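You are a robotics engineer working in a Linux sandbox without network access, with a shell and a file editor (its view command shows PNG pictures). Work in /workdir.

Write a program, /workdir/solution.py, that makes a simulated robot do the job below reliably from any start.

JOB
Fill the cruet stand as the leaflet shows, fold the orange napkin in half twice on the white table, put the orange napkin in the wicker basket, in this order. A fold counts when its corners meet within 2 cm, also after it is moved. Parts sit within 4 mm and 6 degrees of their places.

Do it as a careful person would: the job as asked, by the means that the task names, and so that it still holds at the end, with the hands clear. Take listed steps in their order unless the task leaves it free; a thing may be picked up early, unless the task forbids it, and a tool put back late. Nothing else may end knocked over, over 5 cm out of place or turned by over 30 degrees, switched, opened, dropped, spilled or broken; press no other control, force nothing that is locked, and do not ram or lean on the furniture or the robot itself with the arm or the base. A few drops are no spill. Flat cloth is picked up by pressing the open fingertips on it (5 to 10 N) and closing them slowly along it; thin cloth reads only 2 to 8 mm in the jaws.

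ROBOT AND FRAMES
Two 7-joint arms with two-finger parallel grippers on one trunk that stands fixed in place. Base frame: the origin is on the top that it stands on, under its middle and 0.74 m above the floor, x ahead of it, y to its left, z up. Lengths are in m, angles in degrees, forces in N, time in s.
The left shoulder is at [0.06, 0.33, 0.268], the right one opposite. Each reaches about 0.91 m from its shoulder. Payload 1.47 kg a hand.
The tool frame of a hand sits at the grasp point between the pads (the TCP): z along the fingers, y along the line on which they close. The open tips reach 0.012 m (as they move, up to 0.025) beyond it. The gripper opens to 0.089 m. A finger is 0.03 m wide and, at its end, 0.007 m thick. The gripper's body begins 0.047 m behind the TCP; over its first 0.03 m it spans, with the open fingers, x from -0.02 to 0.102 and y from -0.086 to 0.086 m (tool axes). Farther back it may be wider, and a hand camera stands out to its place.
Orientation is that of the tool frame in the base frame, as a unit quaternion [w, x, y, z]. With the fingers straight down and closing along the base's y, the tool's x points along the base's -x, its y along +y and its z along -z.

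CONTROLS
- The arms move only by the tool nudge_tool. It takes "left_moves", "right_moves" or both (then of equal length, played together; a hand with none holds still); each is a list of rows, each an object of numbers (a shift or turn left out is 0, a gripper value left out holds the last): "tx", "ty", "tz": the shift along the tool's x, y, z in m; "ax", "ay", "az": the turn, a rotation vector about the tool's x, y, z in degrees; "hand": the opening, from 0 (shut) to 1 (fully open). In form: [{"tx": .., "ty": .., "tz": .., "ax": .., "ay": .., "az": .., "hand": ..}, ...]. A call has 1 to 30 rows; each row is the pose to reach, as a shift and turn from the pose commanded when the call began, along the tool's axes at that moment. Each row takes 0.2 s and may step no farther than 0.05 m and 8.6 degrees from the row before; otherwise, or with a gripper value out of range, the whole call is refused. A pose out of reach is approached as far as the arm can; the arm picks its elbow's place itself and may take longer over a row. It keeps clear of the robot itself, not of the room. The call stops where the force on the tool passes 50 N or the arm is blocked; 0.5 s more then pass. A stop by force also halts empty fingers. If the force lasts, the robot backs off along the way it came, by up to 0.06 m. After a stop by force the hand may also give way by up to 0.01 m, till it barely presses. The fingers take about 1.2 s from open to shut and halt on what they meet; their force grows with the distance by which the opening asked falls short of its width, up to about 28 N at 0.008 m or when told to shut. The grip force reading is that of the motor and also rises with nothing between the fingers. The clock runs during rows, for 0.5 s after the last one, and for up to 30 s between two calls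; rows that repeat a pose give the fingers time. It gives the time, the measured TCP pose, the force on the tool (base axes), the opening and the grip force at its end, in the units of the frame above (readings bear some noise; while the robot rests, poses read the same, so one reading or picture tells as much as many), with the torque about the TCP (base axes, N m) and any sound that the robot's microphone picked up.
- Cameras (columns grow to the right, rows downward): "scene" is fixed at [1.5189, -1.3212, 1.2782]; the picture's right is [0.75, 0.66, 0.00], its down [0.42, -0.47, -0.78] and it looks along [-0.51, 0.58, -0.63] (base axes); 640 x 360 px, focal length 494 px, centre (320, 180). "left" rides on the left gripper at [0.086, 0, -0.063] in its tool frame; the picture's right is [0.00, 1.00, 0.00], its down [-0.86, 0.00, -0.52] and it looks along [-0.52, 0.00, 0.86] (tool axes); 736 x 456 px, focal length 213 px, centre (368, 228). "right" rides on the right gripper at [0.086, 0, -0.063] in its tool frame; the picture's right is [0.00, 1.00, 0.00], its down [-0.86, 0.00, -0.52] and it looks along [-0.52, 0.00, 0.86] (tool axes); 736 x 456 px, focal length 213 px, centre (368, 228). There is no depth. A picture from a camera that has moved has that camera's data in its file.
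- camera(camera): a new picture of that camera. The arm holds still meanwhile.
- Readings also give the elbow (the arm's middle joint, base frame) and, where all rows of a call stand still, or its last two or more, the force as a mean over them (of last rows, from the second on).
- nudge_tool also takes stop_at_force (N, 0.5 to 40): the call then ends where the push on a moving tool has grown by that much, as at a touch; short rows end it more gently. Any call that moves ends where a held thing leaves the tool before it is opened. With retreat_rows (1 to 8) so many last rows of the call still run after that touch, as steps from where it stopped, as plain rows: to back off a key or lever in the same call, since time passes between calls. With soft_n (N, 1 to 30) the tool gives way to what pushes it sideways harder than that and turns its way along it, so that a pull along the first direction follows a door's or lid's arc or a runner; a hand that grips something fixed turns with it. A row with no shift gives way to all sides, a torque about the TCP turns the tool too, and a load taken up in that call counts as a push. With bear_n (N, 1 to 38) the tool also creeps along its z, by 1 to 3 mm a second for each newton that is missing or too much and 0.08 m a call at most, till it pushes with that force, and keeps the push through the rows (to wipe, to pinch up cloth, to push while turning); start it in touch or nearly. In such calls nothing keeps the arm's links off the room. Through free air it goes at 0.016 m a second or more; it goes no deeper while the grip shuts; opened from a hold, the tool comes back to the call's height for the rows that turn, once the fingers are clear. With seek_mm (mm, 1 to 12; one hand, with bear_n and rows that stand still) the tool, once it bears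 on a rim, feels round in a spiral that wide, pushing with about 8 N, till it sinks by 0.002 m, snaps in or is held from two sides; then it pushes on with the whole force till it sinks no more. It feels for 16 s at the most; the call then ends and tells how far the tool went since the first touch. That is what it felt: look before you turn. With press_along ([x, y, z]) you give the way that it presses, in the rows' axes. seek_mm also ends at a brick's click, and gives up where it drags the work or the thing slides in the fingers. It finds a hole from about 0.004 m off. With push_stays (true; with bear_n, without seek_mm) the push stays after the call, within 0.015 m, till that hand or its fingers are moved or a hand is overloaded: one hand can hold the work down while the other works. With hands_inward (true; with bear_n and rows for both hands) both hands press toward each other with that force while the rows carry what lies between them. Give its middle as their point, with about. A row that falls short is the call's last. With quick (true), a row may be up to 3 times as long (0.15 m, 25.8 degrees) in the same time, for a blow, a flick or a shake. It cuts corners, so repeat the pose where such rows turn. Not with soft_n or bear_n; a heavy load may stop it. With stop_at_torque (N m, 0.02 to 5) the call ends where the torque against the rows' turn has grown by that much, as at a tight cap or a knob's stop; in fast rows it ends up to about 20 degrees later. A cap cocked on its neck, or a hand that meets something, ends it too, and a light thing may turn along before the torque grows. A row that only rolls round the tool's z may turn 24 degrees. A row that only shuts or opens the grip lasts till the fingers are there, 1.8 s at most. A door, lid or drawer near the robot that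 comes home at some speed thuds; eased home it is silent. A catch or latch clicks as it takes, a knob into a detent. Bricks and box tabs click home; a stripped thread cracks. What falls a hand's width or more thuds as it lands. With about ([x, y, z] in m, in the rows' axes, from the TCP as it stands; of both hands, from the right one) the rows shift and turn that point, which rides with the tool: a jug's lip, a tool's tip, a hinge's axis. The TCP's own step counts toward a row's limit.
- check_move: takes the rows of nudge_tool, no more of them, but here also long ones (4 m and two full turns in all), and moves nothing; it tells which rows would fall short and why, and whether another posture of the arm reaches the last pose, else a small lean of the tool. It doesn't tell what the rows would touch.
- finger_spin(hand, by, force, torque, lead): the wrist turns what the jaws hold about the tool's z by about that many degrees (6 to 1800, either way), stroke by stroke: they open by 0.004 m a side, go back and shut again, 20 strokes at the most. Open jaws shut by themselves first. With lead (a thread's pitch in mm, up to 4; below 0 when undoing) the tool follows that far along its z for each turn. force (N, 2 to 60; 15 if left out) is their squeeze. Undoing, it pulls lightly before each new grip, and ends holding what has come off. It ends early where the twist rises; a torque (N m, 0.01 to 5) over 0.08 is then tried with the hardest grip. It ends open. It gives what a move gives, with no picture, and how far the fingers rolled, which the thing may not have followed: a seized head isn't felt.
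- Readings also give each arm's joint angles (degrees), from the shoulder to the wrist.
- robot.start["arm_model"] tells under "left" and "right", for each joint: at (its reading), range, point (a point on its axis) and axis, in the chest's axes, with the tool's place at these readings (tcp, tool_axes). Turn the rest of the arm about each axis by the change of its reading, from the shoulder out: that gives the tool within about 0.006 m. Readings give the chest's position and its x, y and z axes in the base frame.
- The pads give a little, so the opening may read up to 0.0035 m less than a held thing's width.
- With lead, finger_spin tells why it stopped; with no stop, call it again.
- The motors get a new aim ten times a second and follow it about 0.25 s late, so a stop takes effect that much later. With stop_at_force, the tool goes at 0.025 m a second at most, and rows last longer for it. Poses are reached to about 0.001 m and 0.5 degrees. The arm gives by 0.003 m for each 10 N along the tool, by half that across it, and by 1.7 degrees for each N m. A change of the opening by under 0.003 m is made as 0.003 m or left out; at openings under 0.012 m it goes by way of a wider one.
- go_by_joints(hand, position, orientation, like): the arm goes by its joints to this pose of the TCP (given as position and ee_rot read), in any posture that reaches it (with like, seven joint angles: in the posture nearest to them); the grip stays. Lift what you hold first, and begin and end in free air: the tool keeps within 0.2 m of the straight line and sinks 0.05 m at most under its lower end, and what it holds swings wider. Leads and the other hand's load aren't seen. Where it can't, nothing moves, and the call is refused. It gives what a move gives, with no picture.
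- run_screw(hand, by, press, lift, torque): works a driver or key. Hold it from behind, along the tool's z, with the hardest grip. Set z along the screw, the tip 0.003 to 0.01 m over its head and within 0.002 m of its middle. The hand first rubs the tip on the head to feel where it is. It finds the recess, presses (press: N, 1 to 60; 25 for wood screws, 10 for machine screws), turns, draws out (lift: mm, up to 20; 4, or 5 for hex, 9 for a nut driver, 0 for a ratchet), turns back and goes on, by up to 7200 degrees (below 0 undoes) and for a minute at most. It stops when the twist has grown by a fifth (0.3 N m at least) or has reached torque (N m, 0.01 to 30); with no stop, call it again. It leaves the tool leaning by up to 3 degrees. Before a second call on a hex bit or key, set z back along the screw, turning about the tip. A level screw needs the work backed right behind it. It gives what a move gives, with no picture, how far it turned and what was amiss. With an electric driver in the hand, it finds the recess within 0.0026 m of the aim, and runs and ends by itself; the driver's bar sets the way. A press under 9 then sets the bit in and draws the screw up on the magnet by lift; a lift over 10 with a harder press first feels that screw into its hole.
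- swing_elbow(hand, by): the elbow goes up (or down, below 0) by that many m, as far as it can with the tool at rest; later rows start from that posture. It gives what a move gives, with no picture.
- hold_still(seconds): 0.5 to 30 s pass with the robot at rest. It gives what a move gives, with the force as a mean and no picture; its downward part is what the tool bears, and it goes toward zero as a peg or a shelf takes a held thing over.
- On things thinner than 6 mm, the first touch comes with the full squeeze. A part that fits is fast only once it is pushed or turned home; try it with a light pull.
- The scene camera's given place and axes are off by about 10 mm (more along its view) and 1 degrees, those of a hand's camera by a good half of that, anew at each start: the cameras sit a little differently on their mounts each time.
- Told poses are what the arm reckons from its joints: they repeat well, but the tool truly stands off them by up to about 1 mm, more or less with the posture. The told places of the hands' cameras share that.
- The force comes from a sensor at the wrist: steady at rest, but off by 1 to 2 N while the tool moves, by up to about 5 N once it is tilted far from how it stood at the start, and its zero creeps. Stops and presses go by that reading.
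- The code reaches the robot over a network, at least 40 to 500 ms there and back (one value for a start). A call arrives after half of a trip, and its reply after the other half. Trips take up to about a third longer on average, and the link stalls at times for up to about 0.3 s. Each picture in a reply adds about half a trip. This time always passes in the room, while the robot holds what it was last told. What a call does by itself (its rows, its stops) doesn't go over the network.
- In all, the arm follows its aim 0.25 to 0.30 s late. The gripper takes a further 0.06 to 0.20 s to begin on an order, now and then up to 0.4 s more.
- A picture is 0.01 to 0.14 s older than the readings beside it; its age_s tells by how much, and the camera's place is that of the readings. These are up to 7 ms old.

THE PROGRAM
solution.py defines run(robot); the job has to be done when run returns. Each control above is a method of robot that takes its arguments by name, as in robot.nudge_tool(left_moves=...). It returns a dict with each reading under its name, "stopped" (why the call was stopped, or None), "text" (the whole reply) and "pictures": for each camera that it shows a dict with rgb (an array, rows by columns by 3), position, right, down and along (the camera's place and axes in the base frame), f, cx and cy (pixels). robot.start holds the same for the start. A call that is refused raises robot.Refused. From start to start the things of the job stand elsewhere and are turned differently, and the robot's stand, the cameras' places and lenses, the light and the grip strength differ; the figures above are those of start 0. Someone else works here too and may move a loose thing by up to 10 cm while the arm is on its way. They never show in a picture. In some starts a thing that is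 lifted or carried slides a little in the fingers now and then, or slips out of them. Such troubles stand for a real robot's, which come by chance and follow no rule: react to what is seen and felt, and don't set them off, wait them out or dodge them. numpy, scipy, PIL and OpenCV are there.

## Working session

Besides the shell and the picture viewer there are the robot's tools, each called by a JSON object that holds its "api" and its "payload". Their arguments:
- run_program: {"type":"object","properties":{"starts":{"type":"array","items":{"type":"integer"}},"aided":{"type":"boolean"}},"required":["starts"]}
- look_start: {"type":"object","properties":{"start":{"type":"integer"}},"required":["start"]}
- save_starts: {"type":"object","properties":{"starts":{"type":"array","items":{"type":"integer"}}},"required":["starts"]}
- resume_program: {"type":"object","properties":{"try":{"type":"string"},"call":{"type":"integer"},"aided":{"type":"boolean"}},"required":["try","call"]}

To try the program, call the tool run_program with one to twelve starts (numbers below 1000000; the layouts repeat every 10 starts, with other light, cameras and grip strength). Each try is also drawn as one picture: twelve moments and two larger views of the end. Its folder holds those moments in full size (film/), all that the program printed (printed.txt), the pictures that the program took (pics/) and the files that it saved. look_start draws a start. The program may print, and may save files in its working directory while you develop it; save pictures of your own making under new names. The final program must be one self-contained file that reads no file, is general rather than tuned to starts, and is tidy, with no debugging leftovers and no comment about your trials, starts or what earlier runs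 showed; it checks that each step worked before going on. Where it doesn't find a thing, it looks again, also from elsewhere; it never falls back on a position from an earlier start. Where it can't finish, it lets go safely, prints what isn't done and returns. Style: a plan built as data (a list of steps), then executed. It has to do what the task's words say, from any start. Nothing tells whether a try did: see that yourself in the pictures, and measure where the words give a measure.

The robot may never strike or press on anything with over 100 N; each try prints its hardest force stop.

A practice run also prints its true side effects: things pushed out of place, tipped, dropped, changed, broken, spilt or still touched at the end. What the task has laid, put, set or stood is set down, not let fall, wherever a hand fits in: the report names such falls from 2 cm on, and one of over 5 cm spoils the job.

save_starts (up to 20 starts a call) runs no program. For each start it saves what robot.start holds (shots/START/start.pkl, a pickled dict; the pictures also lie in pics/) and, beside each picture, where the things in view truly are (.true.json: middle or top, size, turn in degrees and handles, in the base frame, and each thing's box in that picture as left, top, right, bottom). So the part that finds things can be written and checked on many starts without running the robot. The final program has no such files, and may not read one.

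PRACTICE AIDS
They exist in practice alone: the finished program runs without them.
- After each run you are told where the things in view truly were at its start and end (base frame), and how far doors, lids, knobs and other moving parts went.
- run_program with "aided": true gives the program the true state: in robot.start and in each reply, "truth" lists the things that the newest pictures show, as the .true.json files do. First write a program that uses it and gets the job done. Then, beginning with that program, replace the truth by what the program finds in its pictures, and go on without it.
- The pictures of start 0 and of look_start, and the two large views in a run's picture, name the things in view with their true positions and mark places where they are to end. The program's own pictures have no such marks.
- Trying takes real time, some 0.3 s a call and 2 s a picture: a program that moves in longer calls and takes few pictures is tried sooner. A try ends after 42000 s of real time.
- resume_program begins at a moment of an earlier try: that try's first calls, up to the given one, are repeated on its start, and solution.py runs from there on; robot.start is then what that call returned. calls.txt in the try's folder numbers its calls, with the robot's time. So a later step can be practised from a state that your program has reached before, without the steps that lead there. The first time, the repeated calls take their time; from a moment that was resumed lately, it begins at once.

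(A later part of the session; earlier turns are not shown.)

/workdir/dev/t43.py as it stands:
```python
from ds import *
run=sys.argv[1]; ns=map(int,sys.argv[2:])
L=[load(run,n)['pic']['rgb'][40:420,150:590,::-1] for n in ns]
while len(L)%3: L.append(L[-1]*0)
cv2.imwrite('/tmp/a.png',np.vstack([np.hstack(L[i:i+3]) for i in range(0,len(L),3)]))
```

```bash
cd /workdir; cut -c1-130 runs/087_start55/log.txt | sed -n '1,29p'; cut -c1-130 runs/087_start55/log.txt | sed -n '120,220p' | grep -E "pic|##|glide"| cut -c1-125 | head -70; cat runs/087_start55/printed.txt | tail -5; cd dev; python t43.py 087_start55 9 10 27 28 29 31
```

```text
1 0.8 calibrate   L1 [0.3762, 0.1106, 0.3604] F[0.1, -0.1, 0.1] M[0.01, 0.02, 0.0] o0.0888 g0.0 J[49.6, -18.3, -12.2, 113.3, -3.8,
2 2.2 calibrate   R4 [0.5006, -0.6078, 0.3599] F[0.1, 0.0, 0.2] M[-0.01, 0.0, 0.01] o0.0888 g0.0 J[-35.5, 9.3, 3.8, 83.9, -0.7, 86
3 pic v000 left calibrate/search
4 6.0 calibrate/park/glide   L12 [0.4378, 0.2141, 0.3327] F[0.2, -0.1, 0.1] M[0.01, 0.03, -0.01] o0.0888 g0.1 J[30.5, -16.5, -11.6
5 9.0 calibrate/park/glide   L12 [0.5006, 0.3188, 0.3053] F[-0.2, 0.2, 0.3] M[-0.02, -0.02, -0.01] o0.0888 g0.1 J[14.9, -7.8, -12.
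6 13.6 calibrate/_calibrate/glide   R20 [0.493, -0.3592, 0.299] F[-0.2, 0.1, 0.1] M[-0.02, -0.04, 0.0] o0.0888 g0.1 J[-21.5, -8.0,
7 18.1 calibrate/_calibrate/glide   R20 [0.4843, -0.1097, 0.2398] F[-0.5, 0.2, 0.2] M[-0.03, -0.07, -0.03] o0.0888 g0.1 J[1.4, -3.
8 pic v001 right calibrate/_calibrate
9 22.1 calibrate/_calibrate/glide   R16 [0.5061, -0.0425, 0.239] F[0.3, 0.2, -0.1] M[-0.03, 0.04, -0.02] o0.0888 g0.1 J[5.4, 0.5, 
10 pic v002 right calibrate/_calibrate
11 26.0 calibrate/_calibrate/glide   R16 [0.4857, -0.1241, 0.2392] F[0.3, 0.0, -0.1] M[-0.01, 0.03, -0.02] o0.0888 g0.0 J[3.7, 9.9
12 pic v003 right calibrate/_calibrate
13 29.9 calibrate/_calibrate/glide   R16 [0.5065, -0.2621, 0.2382] F[0.2, -0.1, -0.3] M[0.0, 0.01, 0.0] o0.0888 g0.0 J[0.4, -16.6,
14 pic v004 right calibrate/_calibrate
15 35.4 calibrate/_calibrate/park/glide   R8 [0.4995, -0.345, 0.3045] F[-0.1, 0.0, -0.2] M[0.01, -0.02, 0.0] o0.0888 g0.0 J[-3.4, 
16 39.1 calibrate/_calibrate/glide   L16 [0.4849, -0.0737, 0.2386] F[0.5, 0.4, 0.3] M[-0.08, 0.06, 0.0] o0.0888 g0.1 J[46.1, 38.4,
17 pic v005 left calibrate/_calibrate
18 43.1 calibrate/_calibrate/glide   L16 [0.5053, -0.1361, 0.2389] F[0.5, 0.6, -0.1] M[-0.1, 0.07, -0.04] o0.0888 g0.1 J[36.5, 25.
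19 pic v006 left calibrate/_calibrate
20 47.0 calibrate/_calibrate/glide   L16 [0.4844, -0.0865, 0.2386] F[0.3, -0.3, 0.3] M[0.05, 0.04, -0.02] o0.0888 g0.1 J[1.9, 18.4
21 pic v007 left calibrate/_calibrate
22 50.9 calibrate/_calibrate/glide   L16 [0.5066, 0.0753, 0.2374] F[0.5, 0.5, 0.0] M[-0.07, 0.07, -0.03] o0.0888 g0.0 J[2.9, -3.3,
23 pic v008 left calibrate/_calibrate
24 56.5 calibrate/_calibrate/park/glide   L8 [0.4989, 0.3252, 0.3055] F[0.2, 0.3, 0.2] M[-0.06, 0.04, -0.01] o0.0888 g0.0 J[-7.7, 
## mounts {'scene': [0.0, 0.0, 0.0, 0.0, 0.0, 0.0], 'left': [0.4, 0.2, 5.7, -0.9, 7.4, -1.1], 'right': [1.3, 0.3, 4.8, 1.7, -0.1, 
25 60.3 survey/_views/glide   R16 [0.675, -0.4171, 0.2297] F[0.5, -0.4, -0.4] M[0.04, 0.08, -0.03] o0.0888 g0.0 J[3.6, 29.6, -6.3,
26 pic v009 right survey/_views
27 64.2 survey/_views/glide   R16 [0.6964, -0.354, 0.2285] F[0.4, 0.2, -0.4] M[-0.02, 0.02, -0.01] o0.0888 g0.0 J[-14.2, 19.0, 13.
28 pic v010 right survey/_views
111 202.7 put_in_stand:pepper/_find_again/_views/glide   R16 [0.59, -0.0852, 0.2165] F[0.3, 0.0, 0.0] M[0.0, 0.03, -0.01] o0.
112 206.5 put_in_stand:pepper/_find_again/_views/glide   R16 [0.6047, -0.1158, 0.2285] F[0.2, -0.1, -0.1] M[0.03, 0.03, -0.02
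113 pic v032 right put_in_stand:pepper/_find_again/_views
114 210.4 put_in_stand:pepper/_find_again/_views/glide   R16 [0.627, -0.054, 0.2284] F[0.4, 0.0, -0.1] M[0.0, 0.03, -0.01] o0
115 pic v033 right put_in_stand:pepper/_find_again/_views
116 216.3 put_in_stand:pepper/_pick/glide   R8 [0.4193, -0.1444, 0.205] F[0.5, 0.2, 0.6] M[-0.02, 0.04, -0.01] o0.0576 g0.1 J
117 220.1 put_in_stand:pepper/_pick  {'stop_at_force': 8} R3 [0.4198, -0.1443, 0.1239] F[0.0, 0.0, 0.1] M[0.01, 0.0, 0.0] o0.
118 pic v034 right put_in_stand:pepper/_pick
119 221.6 put_in_stand:pepper/_pick  {'stop_at_force': 5} R7 [0.4207, -0.147, 0.1193] F[0.1, 0.1, 0.2] M[0.0, 0.01, -0.01] o0
## peppe pick: None
121 226.9 put_in_stand:pepper/_find_again/_views/glide   R16 [0.6049, -0.213, 0.2291] F[-0.3, -0.1, 0.0] M[0.01, -0.02, -0.01
122 pic v035 right put_in_stand:pepper/_find_again/_views
123 230.8 put_in_stand:pepper/_find_again/_views/glide   R16 [0.6268, -0.1515, 0.2289] F[0.3, 0.2, -0.2] M[-0.01, 0.03, -0.02
124 pic v036 right put_in_stand:pepper/_find_again/_views
125 236.5 put_in_stand:pepper/_pick/glide   R8 [0.5495, -0.1843, 0.2048] F[-0.1, 0.0, 0.0] M[0.01, -0.02, -0.01] o0.0576 g0.1
126 240.3 put_in_stand:pepper/_pick  {'stop_at_force': 8} R3 [0.5489, -0.185, 0.1233] F[0.0, 0.1, 0.1] M[0.01, -0.02, -0.01] 
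127 pic v037 right put_in_stand:pepper/_pick
## peppe pick: None
129 245.6 put_in_stand:pepper/_find_again/_views/glide   R16 [0.6054, -0.2455, 0.2279] F[0.5, 0.0, 0.2] M[0.02, 0.05, -0.03] 
130 pic v038 right put_in_stand:pepper/_find_again/_views
131 249.6 put_in_stand:pepper/_find_again/_views/glide   R16 [0.6266, -0.1848, 0.2284] F[0.4, 0.1, 0.0] M[0.0, 0.04, -0.01] o
132 pic v039 right put_in_stand:pepper/_find_again/_views
133 pic v040 right put_in_stand:pepper/_find_again/_stand_up/_roomiest_style/search
134 257.2 put_in_stand:pepper/_find_again/_stand_up/_take_fallen/glide   R16 [0.5769, -0.0499, 0.206] F[-0.2, -0.1, 0.2] M[0.
136 pic v041 right put_in_stand:pepper/_find_again/_stand_up/_take_fallen
141 273.1 put_in_stand:pepper/_find_again/_views/glide   R8 [0.6052, -0.1194, 0.2293] F[0.2, -0.2, 0.3] M[0.06, 0.02, -0.03] 
142 pic v042 right put_in_stand:pepper/_find_again/_views
143 277.0 put_in_stand:pepper/_find_again/_views/glide   R16 [0.6277, -0.0584, 0.2293] F[0.3, 0.1, 0.0] M[0.0, 0.02, -0.02] o
144 pic v043 right put_in_stand:pepper/_find_again/_views
145 pic v044 right put_in_stand:pepper/_find_again/_stand_up/_roomiest_style/search
146 284.6 put_in_stand:pepper/_find_again/_stand_up/_take_fallen/glide   R16 [0.5442, -0.1379, 0.2112] F[0.1, -0.1, 0.2] M[0.
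148 pic v045 right put_in_stand:pepper/_find_again/_stand_up/_take_fallen
152 296.6 put_in_stand:pepper/_find_again/_views/glide   R12 [0.5682, -0.1841, 0.2169] F[0.1, 0.0, 0.6] M[0.03, 0.0, -0.01] o
153 299.6 put_in_stand:pepper/_find_again/_views/glide   R12 [0.6053, -0.2142, 0.2285] F[0.5, 0.0, 0.4] M[0.02, 0.06, -0.04] 
154 pic v046 right put_in_stand:pepper/_find_again/_views
155 303.6 put_in_stand:pepper/_find_again/_views/glide   R16 [0.6268, -0.1534, 0.2289] F[0.3, 0.3, 0.0] M[-0.03, 0.03, -0.03]
156 pic v047 right put_in_stand:pepper/_find_again/_views
157 309.2 put_in_stand:pepper/_pick/glide   R8 [0.5578, -0.127, 0.2048] F[0.0, -0.1, 0.3] M[0.03, -0.01, -0.01] o0.0579 g0.1 
158 313.1 put_in_stand:pepper/_pick  {'stop_at_force': 8} R3 [0.557, -0.127, 0.1232] F[-0.2, 0.0, 0.4] M[0.02, -0.03, -0.01] 
159 pic v048 right put_in_stand:pepper/_pick
160 316.4 put_in_stand:pepper/_pick  {'stop_at_force': 5} R8 [0.5506, -0.1172, 0.0625] F[-0.2, -0.1, 0.4] M[0.04, -0.04, -0.0
161 pic v049 right put_in_stand:pepper/_pick
## peppe pick: None
163 322.3 put_in_stand:pepper/_find_again/_views/glide   R16 [0.6049, -0.1796, 0.229] F[0.0, -0.2, -0.4] M[0.04, 0.01, -0.03]
164 pic v050 right put_in_stand:pepper/_find_again/_views
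165 326.2 put_in_stand:pepper/_find_again/_views/glide   R16 [0.6267, -0.117, 0.2292] F[0.4, 0.6, 0.2] M[-0.06, 0.05, -0.03] 
166 pic v051 right put_in_stand:pepper/_find_again/_views
167 331.7 put_in_stand:pepper/_pick/glide   R8 [0.5577, -0.1311, 0.2053] F[0.0, -0.1, 0.6] M[0.03, -0.01, 0.0] o0.0579 g0.0 J
168 335.6 put_in_stand:pepper/_pick  {'stop_at_force': 8} R3 [0.5585, -0.1309, 0.1236] F[-0.2, -0.1, 0.6] M[0.02, -0.04, -0.0
169 pic v052 right put_in_stand:pepper/_pick
## peppe pick: None
171 340.9 put_in_stand:pepper/_find_again/_views/glide   R16 [0.6052, -0.1926, 0.2286] F[0.0, -0.2, 0.2] M[0.04, 0.01, -0.01]
172 pic v053 right put_in_stand:pepper/_find_again/_views
173 344.9 put_in_stand:pepper/_find_again/_views/glide   R16 [0.6262, -0.1299, 0.2287] F[0.1, 0.1, 0.1] M[-0.01, 0.02, -0.01]
174 pic v054 right put_in_stand:pepper/_find_again/_views
175 350.4 put_in_stand:pepper/_pick/glide   R8 [0.5584, -0.1262, 0.2054] F[-0.2, -0.1, 0.3] M[0.02, -0.05, -0.01] o0.0579 g0.
176 354.3 put_in_stand:pepper/_pick  {'stop_at_force': 8} R3 [0.5573, -0.1283, 0.1237] F[-0.1, 0.0, 0.5] M[0.02, -0.02, 0.0] 
177 pic v055 right put_in_stand:pepper/_pick
178 357.7 put_in_stand:pepper/_pick  {'stop_at_force': 5} R7 [0.55, -0.119, 0.062] F[-0.3, 0.0, 0.5] M[0.02, -0.05, 0.0] o0.0
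179 pic v056 right put_in_stand:pepper/_pick
## peppe pick: None
181 363.4 put_in_stand:pepper/_find_again/_views/glide   R16 [0.6052, -0.1799, 0.2285] F[0.2, 0.0, 0.4] M[0.04, 0.01, -0.02] 
182 pic v057 right put_in_stand:pepper/_find_again/_views
183 367.3 put_in_stand:pepper/_find_again/_views/glide   R16 [0.6266, -0.1184, 0.2297] F[0.2, 0.0, 0.1] M[0.01, 0.02, -0.02] 
184 pic v058 right put_in_stand:pepper/_find_again/_views
185 372.6 put_in_stand:pepper/_pick/glide   R8 [0.5581, -0.1328, 0.2051] F[-0.2, 0.0, 0.8] M[0.02, -0.05, -0.01] o0.0576 g0.1
186 376.4 put_in_stand:pepper/_pick  {'stop_at_force': 8} R3 [0.5589, -0.1342, 0.123] F[-0.2, 0.0, 0.8] M[0.0, -0.05, -0.01] 
187 pic v059 right put_in_stand:pepper/_pick
## peppe pick: None
Could not put the pepper shaker in its ring: the pepper shaker did not get into its ring
Not done: put the pepper shaker in its ring; put the paprika shaker in its ring; put the toothpick holder in its ring; fold the napkin in half; fold the napkin in half again; put the napkin in the basket
peppe pick: None peppe pick: None peppe pick: None peppe pick: None peppe pick: None peppe pick: None peppe pick: None
```

View /tmp/a.png

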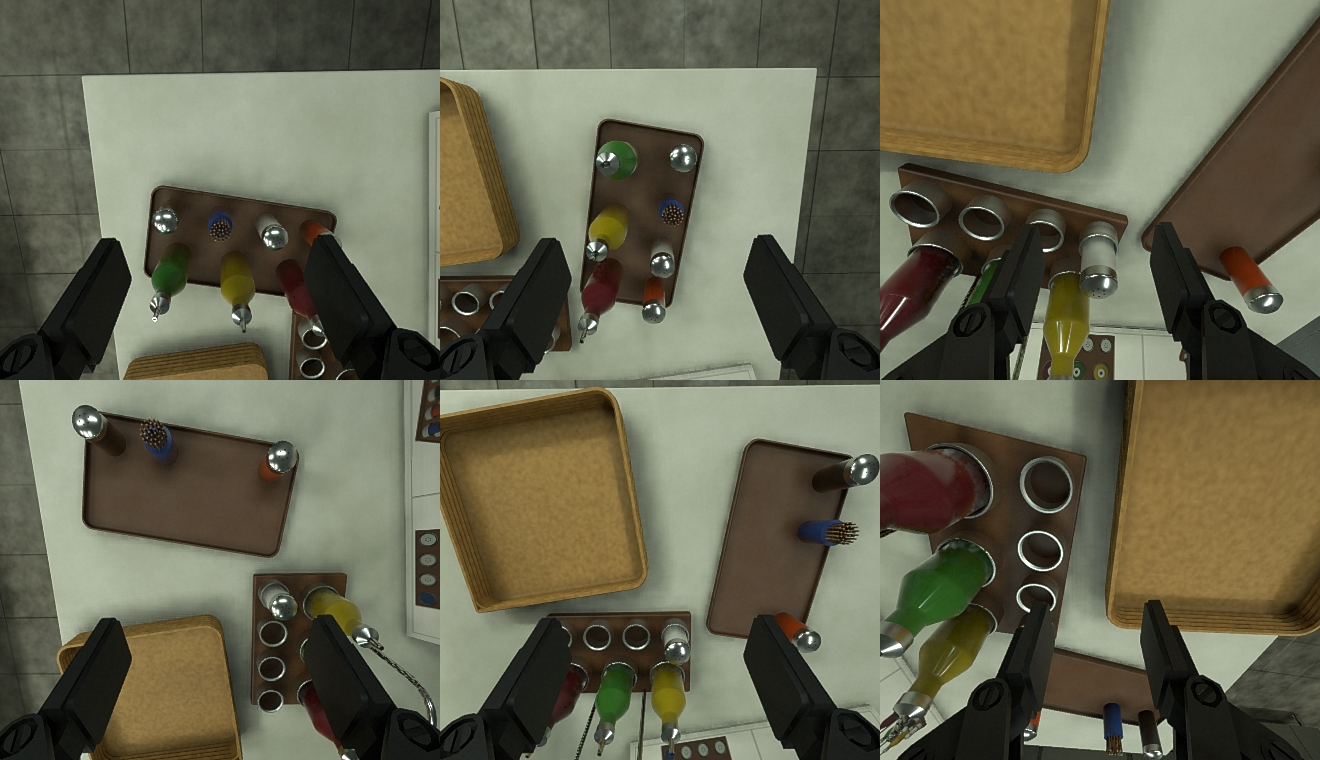

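```bash
cd /workdir; cat src/b_view.py; cat src/f_eyes.py; sed -n 1,110p src/a_base.py
```

```text
# ------------------------------------------------------------------ pictures

def finger_reach(opening):
    """How far the fingertips reach beyond the TCP at this opening."""
    return TIP - 0.055 * (1 - np.sqrt(1 - (max(0.0, opening - 0.018) / 0.11) ** 2))


def white_among(colours):
    """The table's colour, from the palest samples; where those are overexposed, its hue is taken from dimmer ones."""
    colours = colours[np.argsort(colours.min(1))]
    white, dimmer = np.median(colours[-len(colours) // 3:], 0), colours[colours.max(1) < 248]
    if white.max() < 252 or len(dimmer) < 100:
        return white
    hue = np.median(dimmer[-100:], 0)
    return hue * white.min() / hue.min()


class View:
    """A picture with its camera, balanced so that the white table reads 1 in each colour."""

    def __init__(self, picture, mount, hand=None, opening=0.0):
        self.told = np.array(picture["position"]), np.stack([picture[k] for k in ("right", "down", "along")], 1)
        self.mount = mount
        self.focal, self.middle = picture["f"], np.array([picture["cx"], picture["cy"]]) - 0.5
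        rgb = picture["rgb"].astype(np.float32)
        self.clear = np.ones(rgb.shape[:2], np.float32)
        if hand is not None:
            self._hide_gripper(hand, opening)
        samples = self.read(rgb, self.project(plane_grid(WORK_AREA, 0.01)))[self.sees(plane_grid(WORK_AREA, 0.01))]
        white = white_among(samples if len(samples) > 200 else rgb[::8, ::8].reshape(-1, 3))
        self.tone = cv2.GaussianBlur(rgb / white, (0, 0), 0.6)
        self.light, self.redness, self.yellowness = tints(self.tone)
        self.warmth = self.redness + self.yellowness
        self._slopes = {}

    def _hide_gripper(self, hand, opening):
        gap, end = opening / 2, finger_reach(opening)
        levels = [(end + 0.002, gap - 0.001, gap + 0.009, 0.014), (end - 0.035, gap - 0.001, gap + 0.02, 0.018),
                  (-0.04, gap / 2, 0.045 + 0.38 * opening, 0.021), (-0.075, 0.0, 0.06 + 0.38 * opening, 0.021)]
        for side, pair in itertools.product((-1, 1), zip(levels, levels[1:])):
            corners = [(x, side * y, z) for z, *span, half in pair for y in span for x in (-half, half)]
            self._hide(hand.p + np.array(corners) @ hand.R.T)
        self.clear[int(self.middle[1] + 0.63 * self.focal):] = 0

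    def hide_cruet(self, kind, foot):
        levels = [(max(0.0, RING_TOP - foot[2]), kind.radius), *kind.outline[1:], (kind.height, kind.outline[-1][1])]
        for pair in zip(levels, levels[1:]):
            self._hide(foot + [(*(radius + 0.003) * heading(a), z) for z, radius in pair for a in range(0, 360, 30)])

    def hide_stand(self, place):
        corners = itertools.product((-1, 1), (-1, 1), (0, 1))
        self._hide(placed(np.array(list(corners)) * [*BOARD_HALF, RING_TOP], place))

    def _hide(self, corners):
        self.clear[self.covered_by(corners)] = 0

    def covered_by(self, corners):
        """Which pixels the convex body with these corners covers."""
        hull = cv2.convexHull(np.round(np.clip(self.project(corners), -9999, 9999)).astype(np.int32))
        return cv2.fillConvexPoly(np.zeros(self.clear.shape, np.uint8), hull, 1) > 0

    def camera(self, mount=None):
        """The camera's true place and axes; mount is its shift and turn from the told ones."""
        mount = self.mount if mount is None else mount
        position, axes = self.told
        return position + axes @ mount[:3], axes @ Rotation.from_rotvec(mount[3:]).as_matrix()

    def project(self, points, mount=None):
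        position, axes = self.camera(mount)
        local = (points - position) @ axes
        return local[..., :2] / np.maximum(local[..., 2:], 1e-3) * self.focal + self.middle

    @staticmethod
    def read(image, pixels):
        flat = pixels.reshape(-1, 2).astype(np.float32)
        padded = np.vstack([flat, np.zeros((-len(flat) % 1024, 2), np.float32)]).reshape(-1, 1024, 2)
        values = cv2.remap(image, np.clip(padded, -9, 9999), None, cv2.INTER_LINEAR)
        return values.reshape(-1, *image.shape[2:])[:len(flat)].reshape(*pixels.shape[:-1], *image.shape[2:])

    def sees(self, points):
        return self.read(self.clear, self.project(points)) > 0.99

    def at(self, image, points):
        return self.read(image.astype(np.float32), self.project(points))

    def contrast(self, pixels, normals, blur):
        """How strong an edge runs through the pixels across the normals, from 0 to 1."""
        if blur not in self._slopes:
            smooth = cv2.GaussianBlur(np.log(self.tone + 0.08), (0, 0), blur)
            self._slopes[blur] = [np.gradient(smooth, axis=axis) * (blur + 0.6) for axis in (1, 0)]
        across, down = (self.read(slope, pixels) for slope in self._slopes[blur])
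        step = np.linalg.norm(across * normals[..., :1] + down * normals[..., 1:], axis=-1)
        drift = np.linalg.norm(across * normals[..., 1:] - down * normals[..., :1], axis=-1)
        return np.maximum(step - 0.7 * drift, 0) / (step + 0.2)


def plane_grid(area, step, z=0.0):
    """Points of a level grid over area (x from, x to, y from, y to): rows along y, columns along x."""
    x, y = np.meshgrid(np.arange(area[0], area[1], step), np.arange(area[2], area[3], step))
    return np.stack([x, y, np.full_like(x, z)], -1)


def around(centre, reach):
    return centre[0] - reach, centre[0] + reach, centre[1] - reach, centre[1] + reach


def placed(points, place):
    """Points of a thing's own frame in the base frame; place is its x, y and turn."""
    return points @ spin(place[2]).T + [place[0], place[1], 0.0]


def tints(colour):
    """Lightness, and how much redder than green and greener than blue a colour is."""
    total = colour.sum(-1) + 0.03
    return total / 3, (colour[..., 0] - colour[..., 1]) / total, (colour[..., 1] - colour[..., 2]) / total


def image_normals(view, points, ahead):
    pixels = view.project(points)
    along = unit(view.project(ahead) - pixels)
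    return pixels, np.stack([-along[..., 1], along[..., 0]], -1)


# ------------------------------------------------------------------ looking

LOOKOUTS = {"left": ((0.55, 0.25), (0.55, 0.5), (0.6, 0.1), (0.42, 0.3)),
            "right": ((0.62, -0.4), (0.6, -0.2), (0.62, -0.55))}
# From where the stand is looked at to calibrate a camera: offsets from its middle, and the camera's side.
# The turns show how the camera is shifted and tipped; the views from far apart show how it is rolled.
STATIONS = {"left": (((0, 0.03), 90), ((0.03, -0.04), 0), ((0, 0), -90), ((0.03, 0.17), 0)),
            "right": (((0, 0), 90), ((0.03, 0.06), 0), ((0, -0.03), -90), ((0.03, -0.16), 0))}


class Eyes:
    """The cameras, and what they have shown of the things that stay on the table."""

    def __init__(self, arms):
        self.arms = arms
        self.mounts = {camera: np.zeros(6) for camera in ("scene", *HANDS)}
        self.stand = self.basket = self.table_edge = None

    def look(self, camera):
        picture = self.arms.call("camera", camera=camera)["pictures"][camera]
        if camera == "scene":
            return View(picture, self.mounts[camera])
        return View(picture, self.mounts[camera], self.arms.pose(camera), self.arms.opening(camera))

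    def look_from(self, hand, tip, side, lean=20):
        """Look with the fingertips at tip and the camera toward side; the lean turns the view straight down."""
        self.arms.rise(hand, min(tip[2], TRAVEL_HEIGHT))
        self.arms.glide({hand: reaching(hand, tip, side, -lean * heading(side))}, FULL_OPENING)
        return self.look(hand)

    def look_down(self, hand, spot, height):
        side = float(np.clip(bearing(np.asarray(spot) - SHOULDER[hand][:2]), -30, 30))
        return self.look_from(hand, [*(spot - 0.04 * heading(side)), height], side)

    def search(self, hand, finder, name):
        """Look from one place after another until finder finds its thing."""
        views = itertools.chain(map(self.look, (hand, "scene")),
                                (self.look_down(hand, np.array(spot), 0.31) for spot in LOOKOUTS[hand]))
        for view in views:
            found = finder(view)
            if found is not None:
                return found
        raise Trouble(f"the {name} is nowhere to be seen")

    def calibrate(self):
        """Find the stand, and from views of its rings the true mounts of the hands' cameras."""
        arms = self.arms
        arms.follow([{hand: Pose(np.r_[arms.pose(hand).p[:2], 0.36], arms.pose(hand).R) for hand in HANDS}])
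        right = arms.pose("right")
        arms.move("right", Pose(np.r_[0.5, right.p[1:]], right.R))
        self.stand = self.search("left", spot_stand, "cruet stand")
        self.park("left")
        self._calibrate("right", known=False)
        self._calibrate("left", known=True)

    def _calibrate(self, hand, known):
        for attempt in range(3):
            self.mounts[hand][:] = 0
            views = [self.look_from(hand, [*(self.stand[:2] + offset), 0.21 + 0.015 * attempt], side)
                     for offset, side in STATIONS[hand]]
            place = fit_mount(views, self.stand if known else None)
            if place is not None:
                self.stand = place
                return self.park(hand)
            self.stand, known = self.search(hand, spot_stand, "cruet stand"), False
        raise Trouble(f"the {hand} camera does not show the stand's rings clearly")

    def park(self, hand):
        y = max(self.stand[1] + 0.42, 0.3) if hand == "left" else min(self.stand[1] - 0.25, -0.3)
        self.arms.rise(hand, TRAVEL_HEIGHT)
        self.arms.glide({hand: reaching(hand, [0.5, y, 0.28], 0)})

    def stand_stays(self, view, seated):
        """Whether the stand shows where it stood; a slight shift is taken note of."""
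        place = fit_stand(view, self.stand, seated)
        shift = np.inf if place is None else np.linalg.norm(place[:2] - self.stand[:2])
        if 0.0025 < shift < 0.005:
            self.stand = place
        return shift < 0.005

    def find_stand_again(self, hand, seated):
        """Find the stand by its rings or, once the bottles hide those, by the outer two bottles."""
        def finder(view):
            if len(seated) < 3:
                return spot_stand(view)
            (first, sure), (last, surer) = (find_cruet([view], cruet, self.stand, 0.2, BOARD_TOP)
                                            for cruet in (LEAFLET[0], LEAFLET[2]))
            turn = wrap(bearing(last - first) - 90)
            middle = (first + last)[:2] / 2 - RINGS[1][0] * heading(turn)
            return np.r_[middle, turn] if min(sure, surer) > SURE else None

        for height in (0.2, 0.22, 0.19, 0.25):
            before = self.stand
            view = self.look_from(hand, [before[0] + 0.04, before[1], height], 0, 10)
            rough = finder(view)
            self.stand = self.search(hand, finder, "cruet stand") if rough is None else rough
            place = fit_stand(view, self.stand, seated)
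            if place is not None and np.linalg.norm(place[:2] - before[:2]) < 0.02:
                self.stand = place
                return
        raise Trouble("the stand does not show clearly")


def detour(start, goal, clearance, enough):
    """A place to go by, so that the way from start to goal keeps clear of things; places may hold a turn."""
    share = np.linspace(0, 1, 11)[:, None]
    enough = min(enough, clearance(start), clearance(goal))

    def cost(via):
        room = min(map(clearance, np.vstack([start + (via - start) * share, via + (goal - via) * share])))
        length = np.linalg.norm((via - start)[:2]) + np.linalg.norm((goal - via)[:2])
        return length - 20 * min(room, enough) + 1e-4 * np.linalg.norm(via - (start + goal) / 2)

    choices = [middle + np.arange(-0.15, 0.16, 0.03) for middle in (start + goal)[:2] / 2]
    choices += [np.linspace(first, last, 3) for first, last in zip(start[2:], goal[2:])]
    return min(map(np.array, itertools.product(*choices)), key=cost)
"""Fill the cruet stand as the leaflet shows, fold the napkin in half twice and put it in the basket.

The plan is at the end of the file. Lengths are in m and angles in degrees, in the base frame.
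"""
import itertools
from collections import namedtuple

import cv2
import numpy as np
from scipy import ndimage
from scipy.optimize import differential_evolution, least_squares
from scipy.spatial import KDTree
from scipy.spatial.transform import Rotation

# ------------------------------------------------------------------ the robot

HANDS = ("left", "right")
SHOULDER = {"left": np.array([0.06, 0.33, 0.268]), "right": np.array([0.06, -0.33, 0.268])}
FULL_OPENING, FINGER_WIDTH, FINGER_END = 0.089, 0.03, 0.007
TIP = 0.025                  # how far nearly shut fingertips reach beyond the TCP
WRIST_BACK, WRIST_SIDE = 0.247, 0.076
UPPER_ARM, FOREARM = 0.2977, 0.3511
LEAST_RISE = 15.0            # the upper arms rise this much, to pass over things
OVER_LEAFLET = 26.5          # and the right one, seen from the side, this much
JUST_OVER_LEAFLET = 23.5
UP = np.array([0.0, 0.0, 1.0])
MOUNT_SPREAD = np.array([0.005] * 3 + [0.008] * 3)   # how far a hand camera may sit off its told place

Pose = namedtuple("Pose", "p R")


class Trouble(Exception):
    """A step did not work out."""


class Slipped(Trouble):
    """A held thing left the fingers."""


def heading(degrees):
    return np.array([np.cos(np.radians(degrees)), np.sin(np.radians(degrees))])


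def bearing(v):
    return float(np.degrees(np.arctan2(v[1], v[0])))


def wrap(degrees):
    return (degrees + 180.0) % 360.0 - 180.0


def unit(v):
    return v / (np.linalg.norm(v, axis=-1, keepdims=True) + 1e-12)


def spin(degrees):
    return Rotation.from_euler("z", degrees, degrees=True).as_matrix()


def tip_over(lean):
    """The turn that tips the vertical toward the level vector lean (its length in degrees)."""
    return Rotation.from_rotvec([-lean[1], lean[0], 0.0], degrees=True).as_matrix()


def attitude(camera_side, lean=(0.0, 0.0)):
    """Fingers down, the camera toward the bearing camera_side, the wrist leaning by lean."""
    return tip_over(lean) @ spin(camera_side) @ np.diag([1.0, -1.0, -1.0])


def lean_of(axis):
    """The lean of an upward axis, as tip_over takes it."""
    return unit(axis[:2]) * np.degrees(np.arccos(np.clip(axis[2], -1, 1)))


def side_and_lean(R):
    lean = lean_of(-R[:, 2])
    return bearing(tip_over(lean).T @ R[:, 0]), lean


def at_tip(point, R):
    return Pose(np.asarray(point, float) - TIP * R[:, 2], R)


def tip_of(pose):
    return pose.p + TIP * pose.R[:, 2]


def lowest(pose):
    """The height of the fingertips' lowest edge."""
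    return tip_of(pose)[2] - FINGER_WIDTH / 2 * abs(pose.R[2, 0])


def shifted(pose, by):
    return Pose(pose.p + by, pose.R)


def elbow_and_wrist(hand, flange, axis=UP):
    """Where the arm's joints are, from its shoulder and with the elbow up, for a hand along axis behind flange."""
    flange = flange - SHOULDER[hand]
    wrist = flange - WRIST_SIDE * unit(flange - (flange @ axis) * axis)
    d = np.linalg.norm(wrist)
    cosine = (UPPER_ARM ** 2 + d ** 2 - FOREARM ** 2) / (2 * UPPER_ARM * d)
    rise = np.arccos(np.clip(cosine, -1, 1)) + np.arcsin(wrist[2] / d)
    return UPPER_ARM * np.r_[np.cos(rise) * unit(wrist[:2]), np.sin(rise)], wrist


def within_reach(hand, pose, over=OVER_LEAFLET):
    """Whether the arm holds the pose with its upper arm rising enough, and not folded tight."""
    elbow, wrist = elbow_and_wrist(hand, pose.p - WRIST_BACK * pose.R[:, 2], pose.R[:, 2])
    return (0.17 < np.linalg.norm(wrist) < 0.635 and np.degrees(np.arcsin(elbow[2] / UPPER_ARM)) >= LEAST_RISE
```

```bash
cd /workdir; cat src/c_find.py; cat src/e_clothfind.py
```

```text
# ------------------------------------------------------------------ finding the stand, the basket and the table

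def box_distance(points, half):
    """How far points lie outside (above 0) or inside (below 0) an upright rectangle about the origin."""
    beyond = np.abs(points[..., :2]) - half
    return np.linalg.norm(np.maximum(beyond, 0), axis=-1) + np.minimum(beyond.max(-1), 0)


def balanced(inside, outside):
    return (inside / inside.sum() - outside / outside.sum()).astype(np.float32)


def box_pattern(half):
    def pattern(points):
        distance = box_distance(points, half)
        return balanced(distance < 0, (distance > 0.005) & (distance < 0.03))
    return pattern


def ring_pattern(points):
    off = np.min([np.abs(np.hypot(points[..., 0] - x, points[..., 1] - y) - r) for x, y, r in RINGS], 0)
    return balanced(off < 0.003, (off > 0.004) & (off < 0.01))


def best_place(view, layers, turns, step=0.003):
    """The place where patterns fit best, and how well; layers are (image, height, pattern)."""
    plans = []
    for image, height, _ in layers:
        grid = plane_grid(WORK_AREA, step, height)
        plans.append(view.at(image, grid) * view.sees(grid))
    near = plane_grid(around((0, 0), 55.5 * step), step) + [step / 2, step / 2, 0]
    best = -np.inf, None
    for turn in turns:
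        score = sum(cv2.filter2D(plan, -1, pattern(near @ spin(turn)), borderType=cv2.BORDER_CONSTANT)
                    for plan, (_, _, pattern) in zip(plans, layers))
        spot = np.unravel_index(score.argmax(), score.shape)
        if score[spot] > best[0]:
            best = score[spot], np.array([*grid[spot][:2], turn])
    return best[1], best[0]


def box_outline(half, top, eye, corner):
    """Points on the outline of a low box as seen from eye, and points just ahead of them."""
    points, ahead = [], []
    for out in map(heading, (0, 90, 180, 270)):
        along = np.array([-out[1], out[0]])
        width, length = abs(out @ half), abs(along @ half) - corner
        side = out * width + np.outer(np.linspace(-length, length, 20), along)
        points.append(np.c_[side, np.full(20, 0.0 if eye[:2] @ out > width else top)])
        ahead.append(points[-1] + [*along * 1e-3, 0])
    return np.vstack(points), np.vstack(ahead)


def stand_lines(view, eye):
    turns = np.linspace(0, 2 * np.pi, 28, endpoint=False)
    rings = [np.array([(x + r * np.cos(t), y + r * np.sin(t), RING_TOP) for x, y, r in RINGS for t in turns + lead])
             for lead in (0, 0.01)]
    return [(*rings, view.light, 0.003), (*box_outline(BOARD_HALF, BOARD_TOP, eye, 0.008), -view.light, 0.0)]


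def basket_lines(view, eye):
    return [(*box_outline(BASKET_HALF, BASKET_RIM, eye, 0.03), view.warmth - 0.3 * view.light, 0.0)]


def trace(view, points, ahead, image, ridge, reach):
    """Find lines near where the points show: bright ridges that wide, or else steps down to the outside.

    Returns the points whose line was found, its pixels and its normals.
    """
    pixels, normals = image_normals(view, points, ahead)
    offsets = np.arange(-reach, reach + 0.01, 0.25)
    spots = pixels[:, None] + offsets[:, None] * normals[:, None]
    width = max(1.2, ridge * view.focal / np.linalg.norm(points.mean(0) - view.camera()[0])) if ridge else 0.8
    inner, middle, outer = (view.read(image, spots + k * width * normals[:, None]) for k in (-1, 0, 1))
    strength = middle - 0.75 * np.maximum(inner, outer) - 0.25 * np.minimum(inner, outer) if ridge else inner - outer
    best = strength.argmax(1)
    found = (strength.max(1) > 0.05) & (best > 0) & (best < len(offsets) - 1) & view.sees(points)
    return found, spots[np.arange(len(best)), best], normals


def fit_lines(views, lines_of, place, reaches=(6, 4, 2.5, 1.5), calibrate=False, held=False):
    """Refine a thing's place from its lines; returns it and the share that was found of the lines in view.

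    With calibrate, the views' common camera mount is refined too; with held, the place hardly is.
    """
    mount = views[0].mount
    for reach in reaches:
        traced, shares = [], []
        for view in views:
            eye = (view.camera()[0] - [*place[:2], 0]) @ spin(place[2])
            for points, ahead, image, ridge in lines_of(view, eye):
                found, pixels, normals = trace(view, placed(points, place), placed(ahead, place), image, ridge, reach)
                traced.append((view, points[found], pixels[found], normals[found]))
                shares.append(found[view.sees(placed(points, place))])

        def misses(change):
            errors = [((view.project(placed(points, place + change[:3]), view.mount + change[3:])
                        - pixels) * normals).sum(1) for view, points, pixels, normals in traced]
            steady = change[:3] / [1e-3, 1e-3, 0.5] * ([30, 30, 3] if held else 0.02)
            plausible = (mount + change[3:]) / MOUNT_SPREAD * 0.5 if calibrate else change[3:] * 1e6
            return np.concatenate([*errors, steady, plausible])

        change = least_squares(misses, np.zeros(9), loss=outlier_loss(9), f_scale=0.4,
                               x_scale=[1e-3, 1e-3, 0.5] + [1e-3] * 6, max_nfev=12).x
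        place = place + change[:3]
        if calibrate:
            mount += change[3:]
    shares = np.concatenate(shares)
    return place, shares.sum() / max(len(shares), 15)


def outlier_loss(plain):
    """A loss that forgives outliers, except among the last plain errors."""
    def loss(squares):
        root = np.sqrt(1 + squares)
        values = np.array([2 * (root - 1), 1 / root, -0.5 / root ** 3])
        values[:, -plain:] = squares[-plain:], np.ones(plain), np.zeros(plain)
        return values
    return loss


def ring_of(cruet, stand, front=0.0):
    """Where the cruet's foot belongs in the stand, or that far in front of there."""
    x, y, _ = RINGS[cruet.ring]
    return placed(np.array([x + front, y, BOARD_TOP]), stand)


def spot_stand(view):
    """Roughly where the stand is, or None."""
    brown = (view.light < 0.55) & (view.warmth > 0.06)
    layers = [(brown, BOARD_TOP, box_pattern(BOARD_HALF)), (3 * view.light, RING_TOP, ring_pattern)]
    place, score = best_place(view, layers, range(-180, 180, 5))
    return place if score > 0.6 else None


def fit_stand(view, place, seated):
    """The stand's exact place, if it stands within a few millimetres of place; else None."""
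    for cruet in seated:
        view.hide_cruet(cruet.kind, ring_of(cruet, place))
    place, share = fit_lines([view], stand_lines, place, (3, 2, 1.5))
    return place if share > 0.4 else None


def fit_mount(views, known=None):
    """Set the views' common camera mount so that they agree on the stand's place; returns that, or None."""
    places = [spot_stand(view) for view in views]
    if any(place is None for place in places):
        return None
    rings = np.array([(x, y, RING_TOP) for x, y, _ in RINGS])
    pixels = [view.project(placed(rings, place)) for view, place in zip(views, places)]

    def misses(guess):
        errors = [view.project(placed(rings, guess[:3]), guess[3:]) - seen for view, seen in zip(views, pixels)]
        return np.r_[np.ravel(errors), 4 * guess[3:] / MOUNT_SPREAD]

    guess = least_squares(misses, np.r_[places[0], np.zeros(6)], x_scale=[1e-3, 1e-3, 0.5] + [1e-3] * 6).x
    views[0].mount[:] = guess[3:]
    place, share = fit_lines(views, stand_lines, guess[:3], (6, 4, 2.5, 1.5, 1.5), calibrate=True)
    if known is not None and np.linalg.norm(place[:2] - known[:2]) < 0.006:
        place, share = fit_lines(views, stand_lines, known, (5, 2.5, 1.5), calibrate=True, held=True)
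    return place if share > 0.75 else None


def find_basket(view, filled=False):
    """The basket's place, or None; the napkin's orange counts as the basket's only if that may be filled."""
    tan = (view.light > 0.15) & (view.warmth > 0.12) & (filled | (view.yellowness > 0.8 * view.redness))
    place, score = best_place(view, [(tan, BASKET_RIM / 2, box_pattern(BASKET_HALF))], range(-45, 45, 5))
    place, share = fit_lines([view], basket_lines, place)
    return place if score > 0.55 and share > 0.4 else None


# ------------------------------------------------------------------ finding the napkin

def orange(view):
    return (view.light > 0.3) & (view.redness > 0.11) & (view.redness > 1.25 * view.yellowness)


def spot_napkin(view):
    """Roughly where the napkin's middle is, or None."""
    step = 0.004
    grid = plane_grid(WORK_AREA, step)
    mask = ((view.at(orange(view), grid) > 0.4) & view.sees(grid)).astype(np.uint8)
    mask = cv2.morphologyEx(mask, cv2.MORPH_CLOSE, np.ones((7, 7), np.uint8))
    mask = cv2.morphologyEx(mask, cv2.MORPH_OPEN, np.ones((19, 19), np.uint8))
    count, labels, stats, _ = cv2.connectedComponentsWithStats(mask)
    if count < 2:
        return None
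    return grid[labels == 1 + stats[1:, cv2.CC_STAT_AREA].argmax()][:, :2].mean(0)


def napkin_rim(view, near, basket=None):
    """The outline of the napkin that covers near, and which of its points are true edges, not the end of the view.

    The napkin lies on the table beside the basket or, if none is given, in it.
    """
    step = 0.001
    grid = plane_grid(around(near, 0.34), step, 0.008 if basket is None else 0.002)
    seen = view.sees(grid)
    if basket is None:
        cloth, gap = orange(view), 19
    else:
        cloth, gap = view.warmth > np.clip(0.5 * ndimage.maximum_filter(view.warmth, 3), 0.055, 0.16), 7
        box = placed(np.array(list(itertools.product(*np.outer(BASKET_HALF, [-1, 1]), (0, BASKET_RIM)))), basket)
        cloth &= orange(view) | ~view.covered_by(box)
    mask = ((view.at(cloth & (view.light > 0.25), grid) > 0.5) & seen).astype(np.uint8)
    mask = cv2.morphologyEx(mask, cv2.MORPH_CLOSE, np.ones((gap, gap), np.uint8))
    mask = ndimage.binary_fill_holes(mask).astype(np.uint8)
    count, labels = cv2.connectedComponents(cv2.morphologyEx(mask, cv2.MORPH_OPEN, np.ones((3, 3), np.uint8)))
    votes = np.bincount(labels[view.at(orange(view), grid) > 0.5], minlength=count + 1)[1:]
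    if votes.max() * step ** 2 < 0.004:
        return None, None
    contours = cv2.findContours((labels == 1 + votes.argmax()).astype(np.uint8), cv2.RETR_EXTERNAL,
                                cv2.CHAIN_APPROX_NONE)[0]
    columns, rows = max(contours, key=len)[:, 0].T
    return grid[rows, columns, :2], ndimage.binary_erosion(seen, iterations=5)[rows, columns]


class Cloth:
    """The napkin's outline, with its sides named as seen along the bearing nearest to facing."""

    def __init__(self, rim, facing):
        self.rim = rim
        turn = cv2.minAreaRect((rim * 1000).astype(np.float32))[2]
        self.turn = facing + (turn - facing + 45) % 90 - 45
        self.axes = spin(self.turn)[:2, :2]
        local = rim @ self.axes
        self.middle = self.axes @ (local.max(0) + local.min(0)) / 2
        self.size = np.ptp(local, axis=0)

    def corner(self, ahead, left):
        """The corner that lies ahead (1) or behind (-1), and left (1) or right (-1)."""
        outward = self.axes * [ahead, left]
        local = self.rim @ outward
        tip = local[local.sum(1).argmax()]
        near = local[np.abs(local - tip).max(1) < 0.012]
        return outward @ (near.max(0) + 0.0003)


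def find_table_edge(view):
    """The y at which the white table ends on the left, or None."""
    grid = plane_grid((0.3, 0.8, 0.1, 0.95), 0.003)
    on_table = view.at((view.light > 0.5) & (view.redness > -0.04) | (view.warmth > 0.1) & (view.light > 0.25), grid)
    seen = view.sees(grid)
    share = (on_table * seen).sum(1) / np.maximum(seen.sum(1), 1)
    shows = seen.sum(1) > 20
    beyond = np.flatnonzero(shows & (share < 0.3) & (np.cumsum(shows & (share > 0.7)) > 20))
    return grid[beyond[0], 0, 1] if len(beyond) else None
```

```bash
cd /workdir; sed -n 110,299p src/a_base.py
```

```text
    return (0.17 < np.linalg.norm(wrist) < 0.635 and np.degrees(np.arcsin(elbow[2] / UPPER_ARM)) >= LEAST_RISE
            and (hand == "left" or bearing(elbow[[0, 2]]) >= over))


def reaching(hand, tip, side, lean=(0.0, 0.0), pitch_only=False):
    """The pose with the fingertips at tip, leaning no more beyond lean than the arm needs.

    With pitch_only the line between the fingertips keeps its slope.
    """
    tip = np.asarray(tip, float)
    home = (SHOULDER[hand] - tip)[:2]
    far = np.linalg.norm(home) > 0.45
    way = unit(home) * (1 if far else -1)
    if pitch_only:
        way = heading(side) * np.sign(heading(side) @ way if far else heading(side)[1] * SHOULDER[hand][1])
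    for over, more in itertools.product((OVER_LEAFLET, JUST_OVER_LEAFLET), range(0, 46, 2)):
        pose = at_tip(tip, attitude(side, lean + way * more))
        room = np.linalg.norm((pose.p - WRIST_BACK * pose.R[:, 2] - SHOULDER[hand])[:2])
        if within_reach(hand, pose, over) and room > (0.245 if tip[2] < 0.2 else 0.2):
            return shifted(pose, UP * FINGER_WIDTH / 2 * abs(pose.R[2, 0]))
    raise Trouble(f"the {hand} hand cannot reach {tip.round(2)}")


def between(a, b, count):
    turn = Rotation.from_matrix(a.R.T @ b.R).as_rotvec()
    return [Pose(a.p + (b.p - a.p) * k / count,
                 a.R @ Rotation.from_rotvec(turn * k / count).as_matrix())
            for k in range(1, count + 1)]


def rows_needed(a, b, step):
    angle = np.degrees(Rotation.from_matrix(a.R.T @ b.R).magnitude())
    return max(1, int(np.ceil(max(np.linalg.norm(b.p - a.p) / step, angle / 8.0))))


class Arms:
    """The robot's controls, in terms of poses in the base frame."""

    def __init__(self, robot):
        self.robot = robot
        self.state = dict(robot.start)

    def call(self, control, **arguments):
        try:
            reply = getattr(self.robot, control)(**arguments)
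        except self.robot.Refused as refusal:
            raise Trouble(f"{control} was refused: {refusal}")
        self.state.update(reply)
        return reply

    def pose(self, hand):
        w, x, y, z = self.state[hand + "_ee_rot"]
        return Pose(np.array(self.state[hand + "_position"], float),
                    Rotation.from_quat([x, y, z, w]).as_matrix())

    def opening(self, hand):
        return self.state[hand + "_opening"]

    def settle(self, hand, **options):
        """Stand still for a moment; returns the force and the torque on the tool."""
        self.call("nudge_tool", **{hand + "_moves": [{}] * 4}, **options)
        return self.wrench(hand)

    def wrench(self, hand):
        return np.array([self.state[hand + "_wrist_force"], self.state[hand + "_torque"]], float)

    def _row(self, hand, goal, opening):
        now = self.pose(hand)
        shift = now.R.T @ (goal.p - now.p)
        turn = Rotation.from_matrix(now.R.T @ goal.R).as_rotvec(degrees=True)
        row = dict(zip(("tx", "ty", "tz", "ax", "ay", "az"), map(float, (*shift, *turn))))
        if opening is not None:
            row["hand"] = min(1.0, opening / FULL_OPENING)
        return row

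    def follow(self, waypoints, step=0.04, opening=None, **options):
        """Lead the hands together through waypoints, each a dict of hand: Pose.

        Returns whether a touch that was asked for (stop_at_force) ended the move.
        """
        last = {hand: self.pose(hand) for hand in waypoints[0]}
        path = []
        for waypoint in waypoints:
            count = max(rows_needed(last[h], waypoint[h], step) for h in last)
            legs = {h: between(last[h], waypoint[h], count) for h in last}
            path += [{h: legs[h][k] for h in last} for k in range(count)]
            last = waypoint
        for part in np.array_split(np.arange(len(path)), -(-len(path) // 20)):
            moves = {h + "_moves": [self._row(h, path[k][h], opening) for k in part] for h in last}
            stopped = self.call("nudge_tool", **moves, **options)["stopped"]
            if stopped and "left the tool" in stopped:
                raise Slipped(stopped)
            if stopped and "as was asked" in stopped:
                return True
            if stopped:
                raise Trouble(stopped)
        for hand, goal in last.items():
            if np.linalg.norm(self.pose(hand).p - goal.p) > 0.015:
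                raise Trouble(f"the {hand} hand fell short of its goal")
        return False

    def move(self, hand, *poses, **options):
        return self.follow([{hand: pose} for pose in poses], **options)

    def arc(self, hand, goal, count=8):
        """Poses from here to goal that turn the hand the way round that its wrist joint allows."""
        now = self.pose(hand)
        (side0, lean0), (side1, lean1) = side_and_lean(now.R), side_and_lean(goal.R)
        out0, out1 = (bearing(pose.p - SHOULDER[hand]) for pose in (now, goal))
        joint = self.state[hand + "_joint angles"][6] * (1 if hand == "left" else -1)
        rough = wrap(side1 - out1) - joint + out1 - out0
        turn = rough + wrap(side1 - side0 - rough)
        return [Pose(now.p + (goal.p - now.p) * t, attitude(side0 + turn * t, lean0 + (lean1 - lean0) * t))
                for t in np.arange(1, count + 1) / count]

    def glide(self, goals, opening=None):
        """Take the hands through free air to their goals, a dict of hand: Pose."""
        arcs = {hand: self.arc(hand, goal) for hand, goal in goals.items()}
        self.release([dict(zip(arcs, poses)) for poses in zip(*arcs.values())], step=0.045, opening=opening)
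        for hand in goals:
            self.raise_elbow(hand)

    def release(self, waypoints, **options):
        """Follow waypoints with hands that are meant to hold nothing."""
        try:
            self.follow(waypoints, **options)
        except Slipped:
            self.follow(waypoints[-1:], **options)

    def rise(self, hand, height, opening=None):
        """Bring the fingertips straight up to at least this height."""
        now = self.pose(hand)
        tip = tip_of(now)
        if tip[2] < height - 0.005:
            top = shifted(now, UP * (height - tip[2]))
            if not within_reach(hand, top):
                top = reaching(hand, tip_of(top), *side_and_lean(now.R))
            first = shifted(now, UP * min(0.05, height - tip[2]))
            self.release([{hand: first}, {hand: top}], step=0.025, opening=opening)

    def grip(self, hands, opening):
        row = {"hand": min(1.0, opening / FULL_OPENING)}
        self.call("nudge_tool", **{hand + "_moves": [row] for hand in hands})

    def raise_elbow(self, hand):
        """Swing the elbow back up if it has wandered to one side."""
        elbow = np.array(self.state[hand + "_elbow"]) - SHOULDER[hand]
        pose = self.pose(hand)
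        out = unit((pose.p - WRIST_BACK * pose.R[:, 2] - SHOULDER[hand])[:2])
        if abs(out[0] * elbow[1] - out[1] * elbow[0]) > 0.25 * abs(elbow[2]):
            self.call("swing_elbow", hand=hand, by=0.15)


# ------------------------------------------------------------------ the things

# A kind's outline lists (height, radius); hoops are its level edges: height, radius and the angle round
# from the front to which they show; paint is the span of heights that bears its colour; cap is the
# height, radius and colour of a circle on its top. It is held at the height grasp, or at waist if it has fallen.
Kind = namedtuple("Kind", "outline hoops paint cap radius height grasp grasp_width waist")
METAL, WOOD = (0.5, 0.5, 0.5), (0.35, 0.26, 0.19)
BOTTLE = Kind(((0.01, 0.0225), (0.062, 0.0225), (0.086, 0.0095), (0.1, 0.0092)),
              ((0.1, 0.0105, 80), (0.108, 0.0105, 150)),
              (0.035, 0.08), (0.109, 0.008, METAL), 0.0225, 0.128, 0.102, 0.021, 0.043)
SHAKER = Kind(((0.015, 0.016), (0.059, 0.016)), ((0.051, 0.016, 75), (0.0595, 0.016, 140)),
              (0.024, 0.046), (0.062, 0.012, METAL), 0.016, 0.066, 0.045, 0.032, 0.036)
CUP = Kind(((0.01, 0.016), (0.045, 0.016)), ((0.045, 0.016, 125), (0.045, 0.0125, 50)),
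           (0.02, 0.04), (0.06, 0.007, WOOD), 0.016, 0.066, 0.039, 0.032, 0.031)
Cruet = namedtuple("Cruet", "name kind colour ring")
PAD = 0.013                  # the grasp height of a cruet lies this far beyond the TCP

# The stand in its own frame: x from the handle toward the small rings.
BOARD_HALF, BOARD_TOP, RING_TOP = np.array([0.0678, 0.1097]), 0.012, 0.0317
RINGS = ([(-0.0236, 0.072 * k, 0.0252) for k in (-1, 0, 1)]
         + [(0.0424, 0.056 * k, 0.0187) for k in (-1.5, -0.5, 0.5, 1.5)])
HANDLE = np.array([(-0.063, y, z) for y, z in ((-0.036, 0.012), (-0.036, 0.143), (-0.03, 0.155), (-0.018, 0.16),
                                               (0.018, 0.16), (0.03, 0.155), (0.036, 0.143), (0.036, 0.012))])

# What the leaflet shows, in its order; colours are red, green and blue as shares of the table's white.
LEAFLET = [Cruet("oil bottle", BOTTLE, (0.58, 0.5, 0.02), 0),
           Cruet("green sauce bottle", BOTTLE, (0.18, 0.4, 0.1), 1),
           Cruet("vinegar bottle", BOTTLE, (0.36, 0.08, 0.09), 2),
           Cruet("salt shaker", SHAKER, (0.68, 0.68, 0.7), 3),
           Cruet("pepper shaker", SHAKER, (0.18, 0.16, 0.14), 4),
           Cruet("paprika shaker", SHAKER, (0.55, 0.19, 0.05), 5),
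           Cruet("toothpick holder", CUP, (0.15, 0.22, 0.46), 6)]
TRAY_FLOOR, TRAY_RIM = 0.004, 0.012
TRAVEL_HEIGHT = 0.18         # fingertips this high pass over the stand and the bottles
BASKET_HALF, BASKET_RIM = np.array([0.12, 0.12]), 0.038
NAPKIN_HALF = 0.1715
WORK_AREA = (0.2, 0.86, -0.72, 0.78)
```

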